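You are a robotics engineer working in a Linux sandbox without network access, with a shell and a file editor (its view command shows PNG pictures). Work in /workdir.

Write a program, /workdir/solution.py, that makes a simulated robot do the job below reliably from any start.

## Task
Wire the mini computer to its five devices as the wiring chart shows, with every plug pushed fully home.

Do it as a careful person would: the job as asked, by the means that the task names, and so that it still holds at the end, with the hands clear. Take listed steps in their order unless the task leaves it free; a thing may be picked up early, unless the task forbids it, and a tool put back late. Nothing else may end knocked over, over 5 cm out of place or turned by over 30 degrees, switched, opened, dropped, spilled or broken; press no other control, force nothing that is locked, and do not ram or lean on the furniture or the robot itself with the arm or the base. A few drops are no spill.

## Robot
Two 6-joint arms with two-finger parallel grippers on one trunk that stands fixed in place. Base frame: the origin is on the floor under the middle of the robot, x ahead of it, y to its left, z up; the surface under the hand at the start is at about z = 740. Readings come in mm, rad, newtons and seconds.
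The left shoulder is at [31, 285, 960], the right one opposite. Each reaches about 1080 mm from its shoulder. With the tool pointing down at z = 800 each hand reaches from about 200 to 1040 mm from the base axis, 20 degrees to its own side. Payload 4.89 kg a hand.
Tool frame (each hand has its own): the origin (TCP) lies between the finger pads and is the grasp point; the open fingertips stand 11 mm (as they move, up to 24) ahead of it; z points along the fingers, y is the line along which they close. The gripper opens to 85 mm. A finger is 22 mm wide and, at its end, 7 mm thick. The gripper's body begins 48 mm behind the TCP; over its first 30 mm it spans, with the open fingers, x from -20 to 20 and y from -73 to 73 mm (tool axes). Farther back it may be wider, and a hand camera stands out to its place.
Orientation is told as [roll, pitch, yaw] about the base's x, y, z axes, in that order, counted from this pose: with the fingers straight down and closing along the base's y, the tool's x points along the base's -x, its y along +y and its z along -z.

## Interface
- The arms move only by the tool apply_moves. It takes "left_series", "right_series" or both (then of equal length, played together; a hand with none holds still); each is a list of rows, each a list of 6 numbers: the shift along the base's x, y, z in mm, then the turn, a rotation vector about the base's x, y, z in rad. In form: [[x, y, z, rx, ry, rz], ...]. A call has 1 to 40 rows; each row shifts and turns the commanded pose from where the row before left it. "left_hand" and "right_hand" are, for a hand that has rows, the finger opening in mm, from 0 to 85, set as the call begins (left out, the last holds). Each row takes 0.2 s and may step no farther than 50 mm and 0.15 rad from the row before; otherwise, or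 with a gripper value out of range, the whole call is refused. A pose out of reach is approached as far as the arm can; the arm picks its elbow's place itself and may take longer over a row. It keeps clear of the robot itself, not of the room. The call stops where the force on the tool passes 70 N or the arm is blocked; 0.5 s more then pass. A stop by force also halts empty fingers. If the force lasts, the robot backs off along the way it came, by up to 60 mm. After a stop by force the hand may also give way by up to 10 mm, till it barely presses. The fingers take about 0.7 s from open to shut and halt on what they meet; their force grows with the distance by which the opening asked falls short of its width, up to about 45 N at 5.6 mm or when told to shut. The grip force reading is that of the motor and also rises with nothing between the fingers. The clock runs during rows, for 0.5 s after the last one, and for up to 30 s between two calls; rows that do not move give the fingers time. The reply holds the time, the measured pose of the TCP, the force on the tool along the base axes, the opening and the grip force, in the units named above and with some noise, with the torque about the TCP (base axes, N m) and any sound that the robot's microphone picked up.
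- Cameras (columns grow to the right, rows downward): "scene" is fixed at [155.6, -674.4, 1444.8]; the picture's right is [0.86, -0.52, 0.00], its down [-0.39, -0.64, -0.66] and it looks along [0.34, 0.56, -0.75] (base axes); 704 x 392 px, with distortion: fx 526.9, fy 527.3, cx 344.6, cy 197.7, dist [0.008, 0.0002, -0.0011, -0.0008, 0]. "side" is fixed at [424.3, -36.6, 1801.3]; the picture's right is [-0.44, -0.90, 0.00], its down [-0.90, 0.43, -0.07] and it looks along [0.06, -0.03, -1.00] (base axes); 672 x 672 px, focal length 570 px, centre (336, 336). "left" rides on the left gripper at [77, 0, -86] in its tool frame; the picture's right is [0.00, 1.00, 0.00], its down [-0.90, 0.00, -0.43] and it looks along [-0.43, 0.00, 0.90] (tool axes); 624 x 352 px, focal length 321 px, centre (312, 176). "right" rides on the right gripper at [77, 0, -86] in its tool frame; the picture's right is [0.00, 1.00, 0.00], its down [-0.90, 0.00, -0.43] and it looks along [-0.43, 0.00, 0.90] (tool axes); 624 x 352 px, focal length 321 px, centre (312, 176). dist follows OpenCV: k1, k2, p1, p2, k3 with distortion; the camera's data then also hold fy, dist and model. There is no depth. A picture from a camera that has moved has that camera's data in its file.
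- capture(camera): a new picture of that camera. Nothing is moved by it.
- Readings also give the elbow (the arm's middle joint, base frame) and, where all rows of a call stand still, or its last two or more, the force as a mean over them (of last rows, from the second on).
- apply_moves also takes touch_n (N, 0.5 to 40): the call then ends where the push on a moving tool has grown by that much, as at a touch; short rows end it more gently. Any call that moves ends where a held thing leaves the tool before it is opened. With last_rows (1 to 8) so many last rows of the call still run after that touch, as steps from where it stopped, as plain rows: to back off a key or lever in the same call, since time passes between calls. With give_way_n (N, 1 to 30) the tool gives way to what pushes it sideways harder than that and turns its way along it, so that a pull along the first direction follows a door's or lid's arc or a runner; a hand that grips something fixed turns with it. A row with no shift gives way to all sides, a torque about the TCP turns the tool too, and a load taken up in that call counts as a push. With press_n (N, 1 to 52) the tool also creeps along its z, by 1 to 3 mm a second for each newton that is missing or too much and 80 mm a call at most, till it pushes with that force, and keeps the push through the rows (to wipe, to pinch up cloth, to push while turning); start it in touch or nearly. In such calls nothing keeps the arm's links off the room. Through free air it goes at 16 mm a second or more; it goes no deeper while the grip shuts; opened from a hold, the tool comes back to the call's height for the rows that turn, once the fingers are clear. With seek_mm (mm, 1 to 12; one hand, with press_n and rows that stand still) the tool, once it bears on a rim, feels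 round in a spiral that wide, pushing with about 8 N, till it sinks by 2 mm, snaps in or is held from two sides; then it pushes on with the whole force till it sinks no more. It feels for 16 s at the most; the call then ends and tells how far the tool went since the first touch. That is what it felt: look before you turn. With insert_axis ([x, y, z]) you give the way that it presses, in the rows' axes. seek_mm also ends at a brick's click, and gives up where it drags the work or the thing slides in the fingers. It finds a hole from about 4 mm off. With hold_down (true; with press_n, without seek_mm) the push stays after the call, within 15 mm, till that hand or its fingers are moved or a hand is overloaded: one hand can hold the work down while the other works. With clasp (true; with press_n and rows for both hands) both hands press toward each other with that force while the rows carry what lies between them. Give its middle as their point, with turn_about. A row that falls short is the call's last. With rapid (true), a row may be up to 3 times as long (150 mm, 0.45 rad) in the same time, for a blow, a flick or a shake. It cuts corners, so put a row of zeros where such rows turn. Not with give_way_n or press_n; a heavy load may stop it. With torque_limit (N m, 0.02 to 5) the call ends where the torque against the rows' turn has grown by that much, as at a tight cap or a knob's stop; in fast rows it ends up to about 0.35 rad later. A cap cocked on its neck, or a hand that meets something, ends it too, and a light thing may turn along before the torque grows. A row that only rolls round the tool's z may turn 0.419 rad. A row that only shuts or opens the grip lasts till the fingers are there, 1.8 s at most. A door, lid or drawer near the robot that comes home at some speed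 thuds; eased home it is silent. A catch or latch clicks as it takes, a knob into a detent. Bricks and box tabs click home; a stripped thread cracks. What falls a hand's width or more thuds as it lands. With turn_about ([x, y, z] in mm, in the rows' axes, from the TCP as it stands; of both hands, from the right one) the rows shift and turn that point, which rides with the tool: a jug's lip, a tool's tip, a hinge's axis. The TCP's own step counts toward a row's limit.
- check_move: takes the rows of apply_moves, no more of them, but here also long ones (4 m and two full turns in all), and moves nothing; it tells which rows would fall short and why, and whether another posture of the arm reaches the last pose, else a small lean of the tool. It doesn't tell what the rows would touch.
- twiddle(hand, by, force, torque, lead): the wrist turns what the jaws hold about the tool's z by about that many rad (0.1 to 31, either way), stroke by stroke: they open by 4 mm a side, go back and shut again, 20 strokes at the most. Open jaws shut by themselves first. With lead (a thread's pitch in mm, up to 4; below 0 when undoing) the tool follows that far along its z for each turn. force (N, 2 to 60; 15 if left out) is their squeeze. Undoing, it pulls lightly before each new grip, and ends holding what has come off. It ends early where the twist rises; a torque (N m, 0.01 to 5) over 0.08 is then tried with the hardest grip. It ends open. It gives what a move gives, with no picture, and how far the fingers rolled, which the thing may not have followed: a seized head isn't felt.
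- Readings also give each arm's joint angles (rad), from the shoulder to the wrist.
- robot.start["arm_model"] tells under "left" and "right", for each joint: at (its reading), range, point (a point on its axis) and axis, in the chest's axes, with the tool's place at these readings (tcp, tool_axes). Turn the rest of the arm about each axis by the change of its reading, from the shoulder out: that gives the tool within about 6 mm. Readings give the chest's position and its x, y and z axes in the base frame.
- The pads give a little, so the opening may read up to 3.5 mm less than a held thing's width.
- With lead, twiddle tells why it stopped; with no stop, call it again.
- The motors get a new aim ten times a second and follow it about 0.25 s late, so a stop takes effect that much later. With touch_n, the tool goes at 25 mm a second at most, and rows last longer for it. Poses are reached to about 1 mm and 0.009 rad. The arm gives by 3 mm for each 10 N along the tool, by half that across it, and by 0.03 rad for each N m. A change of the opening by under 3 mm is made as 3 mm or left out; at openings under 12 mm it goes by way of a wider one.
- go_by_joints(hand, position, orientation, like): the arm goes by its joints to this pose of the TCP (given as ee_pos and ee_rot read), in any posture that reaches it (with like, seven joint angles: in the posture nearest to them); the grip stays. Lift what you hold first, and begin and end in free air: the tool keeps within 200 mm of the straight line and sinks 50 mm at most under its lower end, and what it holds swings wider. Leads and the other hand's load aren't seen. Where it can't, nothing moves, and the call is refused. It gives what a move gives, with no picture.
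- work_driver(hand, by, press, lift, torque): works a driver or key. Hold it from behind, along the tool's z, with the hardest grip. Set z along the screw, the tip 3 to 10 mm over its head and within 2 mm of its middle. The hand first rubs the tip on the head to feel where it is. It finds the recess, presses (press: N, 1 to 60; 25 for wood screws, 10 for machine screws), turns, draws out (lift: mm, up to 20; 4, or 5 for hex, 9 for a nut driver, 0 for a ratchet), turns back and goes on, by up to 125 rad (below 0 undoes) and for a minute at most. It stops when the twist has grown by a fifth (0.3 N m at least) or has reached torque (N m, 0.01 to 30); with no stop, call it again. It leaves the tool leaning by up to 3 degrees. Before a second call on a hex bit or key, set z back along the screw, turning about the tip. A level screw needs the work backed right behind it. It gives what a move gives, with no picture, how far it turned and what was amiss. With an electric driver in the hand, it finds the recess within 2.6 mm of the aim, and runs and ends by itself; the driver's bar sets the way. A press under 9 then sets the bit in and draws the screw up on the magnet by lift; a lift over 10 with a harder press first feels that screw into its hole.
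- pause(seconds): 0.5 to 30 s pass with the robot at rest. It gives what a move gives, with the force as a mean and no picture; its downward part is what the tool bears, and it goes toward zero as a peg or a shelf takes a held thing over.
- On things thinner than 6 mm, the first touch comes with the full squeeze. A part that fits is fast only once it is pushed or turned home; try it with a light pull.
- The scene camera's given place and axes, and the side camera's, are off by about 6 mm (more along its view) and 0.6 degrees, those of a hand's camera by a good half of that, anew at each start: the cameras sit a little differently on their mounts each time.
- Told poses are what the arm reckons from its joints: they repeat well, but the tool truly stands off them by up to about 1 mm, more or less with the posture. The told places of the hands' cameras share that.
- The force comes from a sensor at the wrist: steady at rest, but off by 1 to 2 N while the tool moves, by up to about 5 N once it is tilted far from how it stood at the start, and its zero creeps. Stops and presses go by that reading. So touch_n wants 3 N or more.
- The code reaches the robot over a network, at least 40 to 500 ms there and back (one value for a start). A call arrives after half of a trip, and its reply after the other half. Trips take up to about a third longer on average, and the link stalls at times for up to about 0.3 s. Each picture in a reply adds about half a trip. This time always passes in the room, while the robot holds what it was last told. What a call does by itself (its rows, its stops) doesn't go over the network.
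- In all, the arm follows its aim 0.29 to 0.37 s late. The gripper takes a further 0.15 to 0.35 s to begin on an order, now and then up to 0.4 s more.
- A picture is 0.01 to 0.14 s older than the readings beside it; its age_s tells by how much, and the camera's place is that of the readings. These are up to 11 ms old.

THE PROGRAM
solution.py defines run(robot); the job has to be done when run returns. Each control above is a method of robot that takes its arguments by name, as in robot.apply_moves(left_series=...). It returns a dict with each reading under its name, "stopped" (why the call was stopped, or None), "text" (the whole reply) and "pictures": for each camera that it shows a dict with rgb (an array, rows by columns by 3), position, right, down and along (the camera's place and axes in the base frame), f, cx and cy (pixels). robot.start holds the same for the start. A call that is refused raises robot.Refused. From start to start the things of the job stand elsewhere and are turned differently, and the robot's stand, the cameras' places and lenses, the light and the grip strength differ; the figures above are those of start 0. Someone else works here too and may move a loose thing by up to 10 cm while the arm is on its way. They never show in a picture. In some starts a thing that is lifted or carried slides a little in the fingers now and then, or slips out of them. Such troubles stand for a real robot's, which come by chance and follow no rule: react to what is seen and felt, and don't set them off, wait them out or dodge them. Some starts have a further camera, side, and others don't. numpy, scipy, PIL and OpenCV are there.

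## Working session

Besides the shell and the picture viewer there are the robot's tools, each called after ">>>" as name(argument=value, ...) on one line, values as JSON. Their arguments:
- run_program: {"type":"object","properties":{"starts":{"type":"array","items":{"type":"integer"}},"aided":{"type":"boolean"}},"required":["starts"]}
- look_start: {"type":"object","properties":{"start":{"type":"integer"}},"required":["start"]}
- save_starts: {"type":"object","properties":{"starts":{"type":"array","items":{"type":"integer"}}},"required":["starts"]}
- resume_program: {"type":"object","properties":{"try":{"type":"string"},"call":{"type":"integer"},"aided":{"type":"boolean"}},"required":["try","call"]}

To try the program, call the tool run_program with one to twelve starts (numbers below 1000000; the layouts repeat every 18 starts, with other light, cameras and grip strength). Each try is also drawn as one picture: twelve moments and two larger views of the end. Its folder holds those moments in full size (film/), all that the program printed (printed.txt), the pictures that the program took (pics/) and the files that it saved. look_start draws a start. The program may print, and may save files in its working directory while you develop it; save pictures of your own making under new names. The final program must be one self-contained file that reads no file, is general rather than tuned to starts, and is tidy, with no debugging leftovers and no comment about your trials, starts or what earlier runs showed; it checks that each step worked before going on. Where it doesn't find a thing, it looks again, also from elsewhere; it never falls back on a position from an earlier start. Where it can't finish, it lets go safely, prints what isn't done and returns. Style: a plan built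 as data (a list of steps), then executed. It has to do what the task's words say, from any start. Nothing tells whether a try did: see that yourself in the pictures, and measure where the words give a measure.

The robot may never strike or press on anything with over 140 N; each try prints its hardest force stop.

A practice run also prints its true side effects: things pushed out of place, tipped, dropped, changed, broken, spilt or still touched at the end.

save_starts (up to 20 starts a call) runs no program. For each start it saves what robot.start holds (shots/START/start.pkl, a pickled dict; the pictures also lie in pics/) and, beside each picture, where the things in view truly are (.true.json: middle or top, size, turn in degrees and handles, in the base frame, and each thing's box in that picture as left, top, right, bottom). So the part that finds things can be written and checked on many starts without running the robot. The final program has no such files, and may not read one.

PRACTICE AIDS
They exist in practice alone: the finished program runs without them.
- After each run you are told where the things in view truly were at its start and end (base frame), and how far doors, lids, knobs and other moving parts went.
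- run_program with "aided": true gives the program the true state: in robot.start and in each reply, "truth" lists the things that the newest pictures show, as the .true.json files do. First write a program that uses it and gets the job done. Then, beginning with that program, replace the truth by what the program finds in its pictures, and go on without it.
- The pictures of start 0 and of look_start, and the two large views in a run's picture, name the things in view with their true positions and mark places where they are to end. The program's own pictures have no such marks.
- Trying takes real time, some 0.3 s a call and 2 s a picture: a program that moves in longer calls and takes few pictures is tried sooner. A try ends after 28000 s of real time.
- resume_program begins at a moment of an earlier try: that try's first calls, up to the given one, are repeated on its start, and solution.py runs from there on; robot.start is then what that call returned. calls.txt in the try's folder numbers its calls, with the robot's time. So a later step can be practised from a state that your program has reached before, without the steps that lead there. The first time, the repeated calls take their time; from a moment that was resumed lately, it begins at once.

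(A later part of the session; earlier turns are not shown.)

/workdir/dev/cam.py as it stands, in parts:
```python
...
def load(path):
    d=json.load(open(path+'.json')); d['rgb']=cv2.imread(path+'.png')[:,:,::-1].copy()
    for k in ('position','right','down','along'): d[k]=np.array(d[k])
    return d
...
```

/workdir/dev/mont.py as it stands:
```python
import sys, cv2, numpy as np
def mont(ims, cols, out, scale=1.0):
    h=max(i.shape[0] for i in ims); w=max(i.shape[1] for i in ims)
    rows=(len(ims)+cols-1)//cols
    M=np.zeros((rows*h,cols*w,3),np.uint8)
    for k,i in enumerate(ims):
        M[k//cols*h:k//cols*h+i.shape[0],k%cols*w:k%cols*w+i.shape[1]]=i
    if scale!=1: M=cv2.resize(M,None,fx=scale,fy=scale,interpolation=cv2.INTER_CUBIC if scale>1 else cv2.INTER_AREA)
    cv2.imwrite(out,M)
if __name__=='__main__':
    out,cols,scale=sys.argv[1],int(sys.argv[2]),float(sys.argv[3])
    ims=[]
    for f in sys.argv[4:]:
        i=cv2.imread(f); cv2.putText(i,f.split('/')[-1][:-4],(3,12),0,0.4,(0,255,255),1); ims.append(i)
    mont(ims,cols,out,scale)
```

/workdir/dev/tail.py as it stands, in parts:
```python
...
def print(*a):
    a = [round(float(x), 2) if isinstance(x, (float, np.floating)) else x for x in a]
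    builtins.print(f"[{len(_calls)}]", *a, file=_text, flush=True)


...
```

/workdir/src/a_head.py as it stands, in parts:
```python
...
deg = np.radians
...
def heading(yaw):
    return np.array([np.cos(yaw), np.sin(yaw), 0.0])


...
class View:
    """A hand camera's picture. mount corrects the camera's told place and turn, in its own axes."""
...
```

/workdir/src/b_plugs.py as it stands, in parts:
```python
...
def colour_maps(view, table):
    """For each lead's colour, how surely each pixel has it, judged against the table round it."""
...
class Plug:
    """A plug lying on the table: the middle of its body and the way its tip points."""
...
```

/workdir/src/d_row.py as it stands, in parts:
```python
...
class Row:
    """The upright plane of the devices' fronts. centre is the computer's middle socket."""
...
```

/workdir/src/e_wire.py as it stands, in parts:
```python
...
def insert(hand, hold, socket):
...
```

View /workdir/runs/008_start0/film.png

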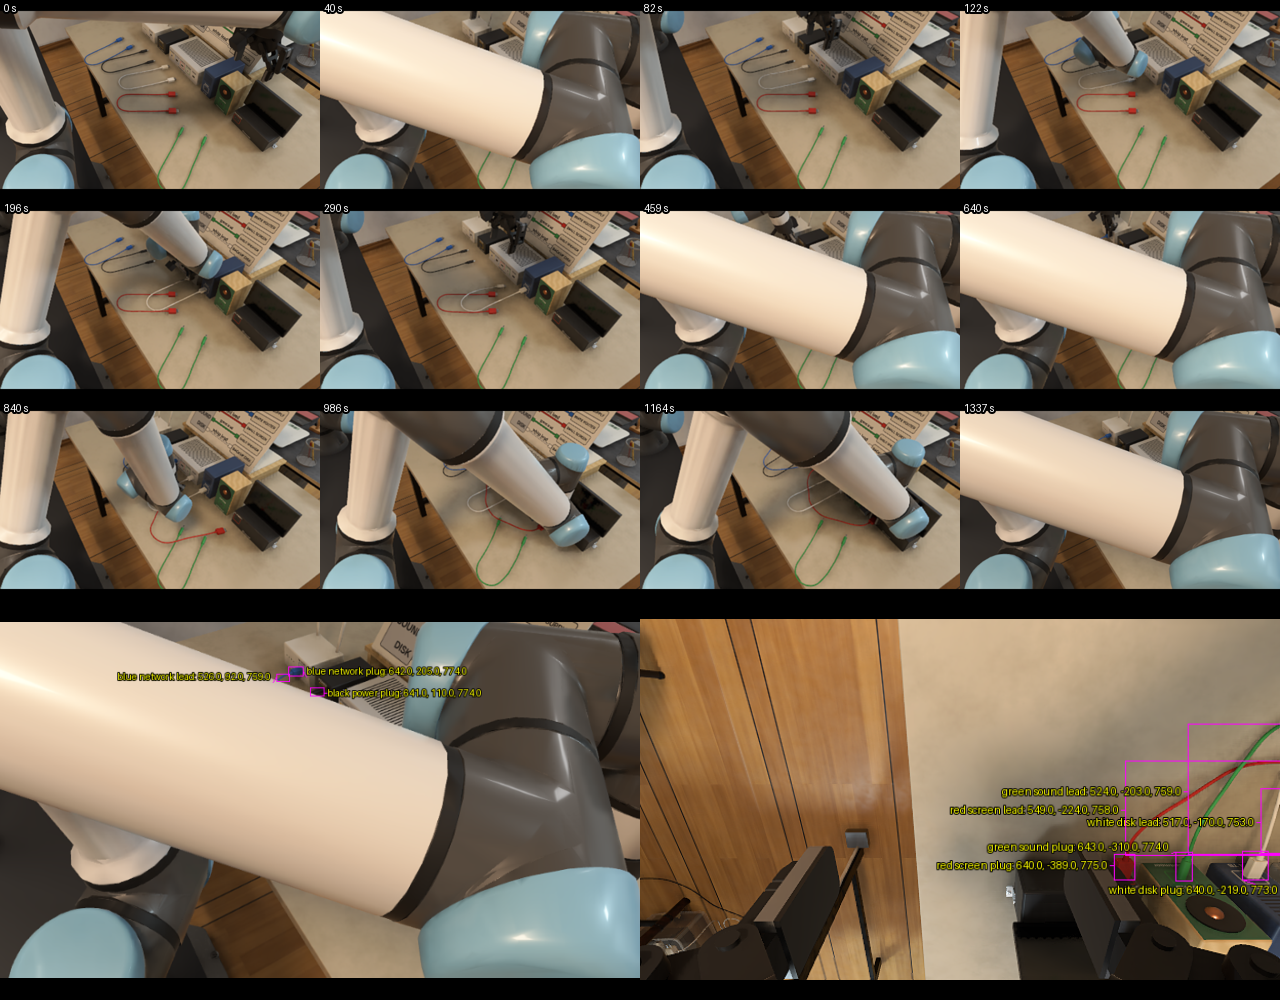

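```bash
cd /workdir && sed -n 74,82p runs/008_start0/calls.txt | cut -c1-300; ls runs/008_start0/pics | grep png | tr '\n' ' '; python3 - <<'E'
import pickle,numpy as np
C=pickle.load(open('runs/008_start0/calls.pkl','rb'))
for k in (76,77,78,79,80):
    c=C[k-1]; r=c['reply']; print(k,c['name'],c['stack'][1:3]); print(r['text'][:900] if k in(77,78) else '')
    print([t for t in r.get('truth',[]) if t['name']=='white disk plug'])
E
```

```text
74 169.7 s apply_moves
75 179.1 s apply_moves
76 179.5 s capture
77 183.0 s apply_moves
78 196.1 s apply_moves
79 209.5 s apply_moves
80 209.8 s capture
81 213.2 s apply_moves
82 216.4 s apply_moves
000_left.png 000_right.png 000_scene.png 000_side.png 005_left.png 011_left.png 013_left.png 016_left.png 018_left.png 021_left.png 027_left.png 030_left.png 032_left.png 035_left.png 039_right.png 041_right.png 044_right.png 046_right.png 049_right.png 055_right.png 058_right.png 060_right.png 063_right.png 068_right.png 072_right.png 080_right.png 088_right.png 091_right.png 099_right.png 105_right.png 112_right.png 115_right.png 122_right.png 127_right.png 134_right.png 138_right.png 145_right.png 150_right.png 157_right.png 160_right.png 167_right.png 175_left.png 178_left.png 185_left.png 192_left.png 195_left.png 202_left.png 210_left.png 213_left.png 222_left.png 232_left.png 242_left.png 249_left.png 255_left.png 258_left.png 265_left.png 274_right.png 277_right.png 287_right.png 296_right.png 306_right.png 312_right.png 317_right.png 323_right.png 326_right.png 336_right.png 345_right.png 352_right.png 358_right.png 361_right.png 368_right.png 372_right.png 378_right.png 382_right.png 388_right.png 392_right.png 399_right.png 402_right.png 408_right.png 413_right.png 419_right.png 422_right.png 431_right.png 441_right.png 450_right.png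 456_right.png 461_right.png 467_right.png 470_right.png 476_right.png 485_right.png 488_right.png 494_right.png 500_right.png 503_right.png 510_right.png 516_left.png 519_right.png 76 capture ['insert', 'connect']

[{'name': 'white disk plug', 'centre': [615.0, -140.0, 774.0], 'size': [17.0, 11.0, 47.0], 'yaw': -90.0, 'tilt': 90, 'foot_top_z': [769.0, 780.0]}, {'name': 'white disk plug', 'centre': [640.0, -220.0, 775.0], 'size': [17.0, 11.0, 47.0], 'yaw': -91.0, 'tilt': 88, 'foot_top_z': [768.0, 781.0]}]
77 apply_moves ['<genexpr>', 'move']
time: 183.0
left_ee_pos: [451.0, 599.7, 1030.0]
left_ee_rot: [-0.002, 0.0, -0.004]
left_force: [0.0, -0.9, -0.3]
left_moment: [0.1, 0.02, -0.02]
left_opening: 85.2
left_finger_force: 0.0
left_joint angles: [-0.749, -0.161, 0.0, 2.009, 1.847, 1.571, -0.75]
left_elbow: [14.9, 369.0, 1379.9]
right_ee_pos: [625.4, -140.2, 796.1]
right_ee_rot: [0.004, -0.347, 0.002]
right_force: [-0.4, -1.2, 0.0]
right_moment: [0.09, -0.03, 0.02]
right_opening: 16.8
right_finger_force: 44.9
right_joint angles: [0.281, 0.572, 0.0, 1.983, 2.892, 1.662, 0.264]
right_elbow: [279.1, -349.1, 1316.9]
right joints allow a turn about the tool's z of: [2.793, -3.316]
chest position: [0.0, 0.1, 960.1]
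chest axes: [[1.0, 0.0, 0.0], [0.0, 1.0, 0.0], [0.0, 0.0, 1.0]]
stopped in row 12 (right hand): the force on the tool changed by as much as was asked; the commanded pose now lies on the row's line, as far along as the tool
[{'name': 'white disk plug', 'centre': [633.0, -140.0, 774.0], 'size': [17.0, 11.0, 47.0], 'yaw': -90.0, 'tilt': 90, 'foot_top_z': [768.0, 780.0]}, {'name': 'white disk plug', 'centre': [640.0, -220.0, 774.0], 'size': [17.0, 11.0, 47.0], 'yaw': -91.0, 'tilt': 89, 'foot_top_z': [768.0, 781.0]}]
78 apply_moves ['press', 'insert']
time: 196.1
left_ee_pos: [451.0, 599.6, 1030.1]
left_ee_rot: [-0.002, 0.0, -0.004]
left_force: [0.0, -0.5, 0.5]
left_mean force: [0.0, -0.64, -0.01]
left_moment: [0.06, 0.03, -0.01]
left_opening: 85.2
left_finger_force: 0.1
left_joint angles: [-0.747, -0.161, 0.0, 2.009, 1.847, 1.571, -0.75]
left_elbow: [14.9, 369.0, 1379.9]
right_ee_pos: [633.4, -140.7, 800.5]
right_ee_rot: [0.0, -0.181, 0.014]
right_force: [-0.9, 0.3, -1.2]
right_mean force: [-11.87, -0.15, 0.09]
right_moment: [-0.15, -0.19, 0.01]
right_opening: 16.8
right_finger_force: 44.4
right_joint angles: [0.258, 0.569, 0.0, 1.861, 2.606, 1.614, 0.239]
right_elbow: [280.0, -355.0, 1318.0]
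right joints allow a turn about the tool's z of: [2.793, -3.142]
the right tool went since the first touch: [6.9, -0.3, 4.2]
chest position: [0.0, 0.1, 960.1]
chest axes: [[1.0, 0.0, 0.0001], [0.0, 1.0, 0.0], [-0.0001, 0.0, 1.0]]
stopped in row 
[{'name': 'white disk plug', 'centre': [636.0, -140.0, 777.0], 'size': [17.0, 11.0, 47.0], 'yaw': -89.0, 'tilt': 81, 'foot_top_z': [768.0, 787.0]}, {'name': 'white disk plug', 'centre': [640.0, -219.0, 774.0], 'size': [17.0, 11.0, 47.0], 'yaw': -92.0, 'tilt': 89, 'foot_top_z': [768.0, 780.0]}]
79 apply_moves ['press', 'insert']

[{'name': 'white disk plug', 'centre': [634.0, -140.0, 779.0], 'size': [17.0, 11.0, 47.0], 'yaw': -91.0, 'tilt': 79, 'foot_top_z': [768.0, 789.0]}, {'name': 'white disk plug', 'centre': [640.0, -219.0, 774.0], 'size': [17.0, 11.0, 47.0], 'yaw': -92.0, 'tilt': 90, 'foot_top_z': [768.0, 780.0]}]
80 capture ['insert', 'connect']

[{'name': 'white disk plug', 'centre': [634.0, -140.0, 779.0], 'size': [17.0, 11.0, 47.0], 'yaw': -91.0, 'tilt': 79, 'foot_top_z': [768.0, 789.0]}, {'name': 'white disk plug', 'centre': [640.0, -219.0, 774.0], 'size': [17.0, 11.0, 47.0], 'yaw': -92.0, 'tilt': 90, 'foot_top_z': [768.0, 780.0]}]
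```

```bash
cd /workdir && cp solution.py tmp/v1.py && cat > solution.py <<'E'
def run(robot):
    def show(tag, r):
        t=[t for t in r.get('truth',[]) if t['name']=='white disk plug' and t['centre'][1]>-180]
        print(tag, r['time'], r['right_ee_pos'], r['right_ee_rot'], r['right_force'], 'snap' in r['text'], (r['stopped'] or '')[:70], [(x['centre'],x['tilt'],x['yaw']) for x in t])
    robot.capture(camera='right')
    for f in (15, 25, 35, 50):
        show(f'press{f}', robot.apply_moves(right_series=[[0]*6]*8, press_n=f, insert_axis=[1,0,0]))
    r=robot.pause(seconds=1); show('pause', r); print(r['text'][-500:])
E
```

```text
(no output)
```

>>> resume_program(try="008_start0", call=77, aided=true)

```text
start 0: the program ran to its end; ended at 196 s after 6 calls; force stops 0; side effects: pc disk lead a is still touched; picture: runs/009_start0/film.png
truly, at the start (base frame, mm): blue network lead middle [402.0, 221.0, 743.0]; blue network plug middle [520.0, 285.0, 746.0], turned -80.0 degrees; blue network plug middle [535.0, 202.0, 746.0], turned -80.0 degrees; black power lead middle [449.0, 122.0, 743.0]; black power plug middle [580.0, 143.0, 746.0], turned -99.0 degrees; black power plug middle [566.0, 60.0, 746.0], turned -99.0 degrees; white disk lead middle [472.0, -12.0, 742.0]; white disk plug middle [604.0, -3.0, 745.0], turned -104.0 degrees; white disk plug middle [583.0, -84.0, 745.0], turned -104.0 degrees; red screen lead middle [412.0, -125.0, 743.0]; red screen plug middle [540.0, -155.0, 746.0], turned -122.0 degrees; red screen plug middle [496.0, -227.0, 746.0], turned -122.0 degrees; green sound lead middle [388.0, -420.0, 742.0]; green sound plug middle [474.0, -317.0, 745.0], turned -58.0 degrees; green sound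 plug middle [519.0, -388.0, 745.0], turned -58.0 degrees; wiring chart middle [914.0, -60.0, 943.0], turned -90.0 degrees
truly, at the end (base frame, mm): blue network lead middle [402.0, 221.0, 743.0]; blue network plug middle [520.0, 285.0, 746.0], turned -80.0 degrees; blue network plug middle [535.0, 202.0, 746.0], turned -80.0 degrees; black power lead middle [449.0, 122.0, 743.0]; black power plug middle [580.0, 143.0, 746.0], turned -99.0 degrees; black power plug middle [566.0, 60.0, 746.0], turned -99.0 degrees; white disk lead middle [517.0, -169.0, 757.0]; white disk plug middle [641.0, -140.0, 774.0], turned -90.0 degrees; white disk plug middle [640.0, -219.0, 774.0], turned -92.0 degrees; red screen lead middle [412.0, -125.0, 743.0]; red screen plug middle [540.0, -155.0, 746.0], turned -122.0 degrees; red screen plug middle [496.0, -227.0, 746.0], turned -121.0 degrees; green sound lead middle [388.0, -420.0, 742.0]; green sound plug middle [474.0, -317.0, 745.0], turned -58.0 degrees; green sound plug middle [519.0, -388.0, 745.0], turned -58.0 degrees; wiring chart middle [914.0, -60.0, 943.0], turned -90.0 degrees
press15 186.2 [628.7, -140.4, 796.5] [0.005, -0.335, 0.005] [-13.9, 0.2, 2.3] False  [([635.0, -140.0, 774.0], 89, -90.0)]
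press25 188.8 [633.9, -140.0, 796.5] [0.002, -0.328, 0.0] [-24.5, -1.9, 3.7] True  [([640.0, -140.0, 774.0], 89, -90.0)]
press35 191.4 [634.0, -140.0, 796.6] [0.0, -0.323, 0.002] [-35.0, -3.4, 5.9] False  [([640.0, -140.0, 774.0], 89, -90.0)]
press50 194.0 [637.2, -139.9, 796.0] [0.0, -0.305, 0.002] [-48.0, -3.2, 7.9] False  [([641.0, -140.0, 774.0], 90, -90.0)]
pause 195.9 [637.3, -139.9, 796.0] [0.0, -0.305, 0.002] [-47.6, -2.8, 7.7] False  [([641.0, -140.0, 774.0], 90, -90.0)]
 0.0, 2.009, 1.847, 1.571, -0.75]
left_elbow: [15.1, 369.0, 1380.0]
right_ee_pos: [637.3, -139.9, 796.0]
right_ee_rot: [0.0, -0.305, 0.002]
right_force: [-47.6, -2.8, 7.7]
right_mean force: [-47.8, -3.03, 7.91]
right_moment: [0.07, 0.77, -0.11]
right_opening: 16.8
right_finger_force: 45.4
right_joint angles: [0.272, 0.586, 0.0, 1.923, 2.805, 1.651, 0.258]
right_elbow: [284.9, -350.1, 1313.8]
chest position: [-1.2, 0.0, 959.9]
chest axes: [[1.0, 0.0, 0.0012], [0.0, 1.0, 0.0], [-0.0012, 0.0, 1.0]]
```

```bash
cd /workdir && cat > dev/runlib.py <<'E'
import sys,pickle,glob,os
sys.path.insert(0,'/workdir/dev')
from mont import mont
exec(''.join(open(f).read() for f in sorted(glob.glob('/workdir/src/*.py'),key=lambda f:os.path.basename(f).replace('c2_','cz_'))))
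np.set_printoptions(precision=1,suppress=True,linewidth=200)
def captures(run):
    """dicts: n (call number), view, row, hand, stack, truth, reading (last move's reply)"""
    C=pickle.load(open(f'{run}/calls.pkl','rb'))
    files=[f for f in sorted(glob.glob(f'{run}/pics/*.png'),key=lambda f:int(os.path.basename(f).split('_')[0])) if not os.path.basename(f).startswith('000_')]
    out=[];k=0;last=None
    for n,c in enumerate(C,1):
        if c['name']=='apply_moves': last=c['reply']
        if c['name']!='capture': continue
        h=c['args']['camera']; p=dict(c['reply']['pictures'][h]); p['rgb']=cv2.imread(files[k])[:,:,::-1].copy(); k+=1
        m,r=c['mounts'].get(h,(np.zeros(6),None))
        out.append(dict(n=n,view=View(p,m),row=Row(*r) if r else None,hand=h,stack=c['stack'],truth=c['reply'].get('truth',[]),reading=last,file=files[k-1]))
    return out
COL=dict(red=(0,0,255),green=(0,255,0),blue=(255,80,0),white=(255,255,255),black=(160,0,160))
def paint(M):
    return np.clip(sum(M[k][...,None]*np.array(c,np.float32) for k,c in COL.items()),0,255).astype(np.uint8)
def true_plugs(c,lead):
    return [Plug(lead,np.array(t['centre'])+heading(deg(t['yaw']+90))*(5-lead.pin/2),deg(t['yaw']+90),t['tilt']) for t in c['truth'] if t['name'].startswith(lead.colour) and 'plug' in t['name']]
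def label(i,t):
    i=np.ascontiguousarray(i); cv2.putText(i,str(t),(3,14),0,0.5,(0,255,255),1); return i
E
python3 - <<'E'
exec(open('/workdir/dev/runlib.py').read())
cs=captures('runs/008_start0')
ims=[]
for c in cs:
    if c['n'] in (55,143,174,233,279,288,369,447):
        v=c['view']; M=colour_maps(v,c['row'].table)
        ims+=[label(v.picture['rgb'][40:250,200:424,::-1],c['n']),paint(M)[40:250,200:424]]
mont(ims,4,'tmp/m.png',1.9)
C=pickle.load(open('runs/008_start0/calls.pkl','rb'))
import collections
T=collections.Counter();N=collections.Counter();t=0
for c in C:
    if 'time' in c['reply']:
        k=[s for s in c['stack'] if s not in('play','<genexpr>','move')][:2]
        k=tuple(k); T[k]+=c['reply']['time']-t; N[k]+=1; t=c['reply']['time']
for k,v in T.most_common(): print(k,round(v),N[k],round(v/N[k],1))
E
```

```text
('press', 'insert') 300 28 10.7
('comb', 'pick') 146 55 2.6
('carry', 'insert') 139 18 7.7
('insert', 'connect') 125 34 3.7
('pick', 'connect') 109 36 3.0
('travel', 'inspect') 103 29 3.6
('travel', '__init__') 77 22 3.5
('grip', 'pick') 76 36 2.1
('travel', 'measure') 51 16 3.2
('travel', 'park') 51 12 4.2
('grip', 'comb') 50 22 2.3
('grip', 'let_go') 42 18 2.3
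('let_go', 'insert') 24 10 2.4
('let_go', 'connect') 19 8 2.4
('feel_table', 'measure') 11 4 2.8
('travel', 'feel_table') 9 2 4.5
('travel', 'find_row') 5 1 4.6
```

View /workdir/tmp/m.png

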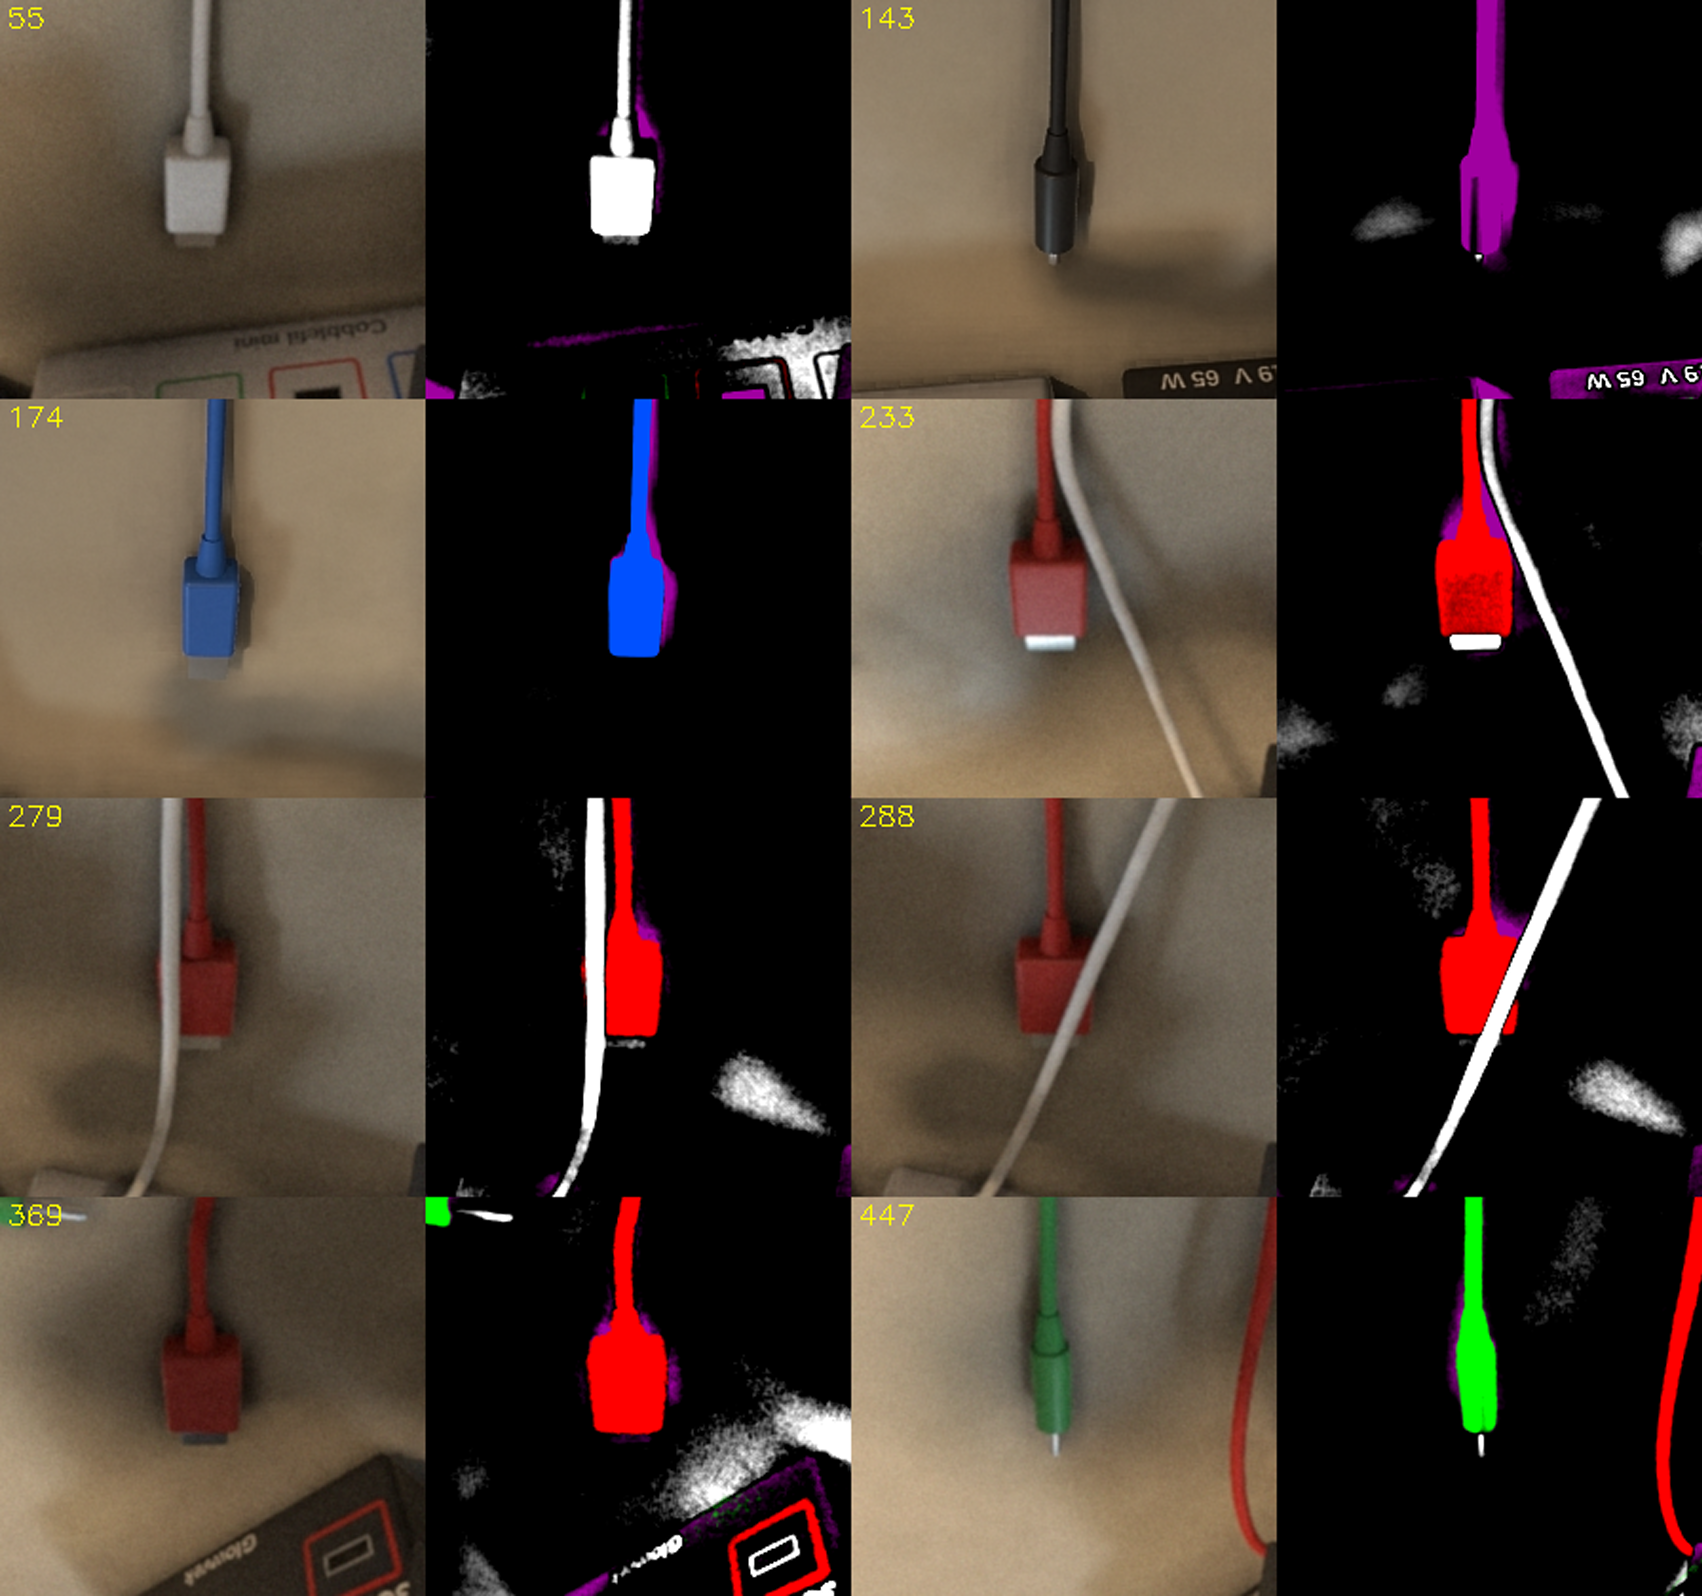

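```bash
cd /workdir && python3 - <<'E'
exec(open('/workdir/dev/runlib.py').read())
cs=captures('runs/008_start0')
ims=[]
for c in cs:
    if c['stack'][1]=='__init__' and (c['n'] in (67,155,213,230,309,429,444) or c['n']>457) or c['n'] in (76,149,438):
        v=c['view']; ims+=[label(v.picture['rgb'][::-1,::-1,::-1],c['n'])]
mont(ims,3,'tmp/m.png',1)
E
```

```text
(no output)
```

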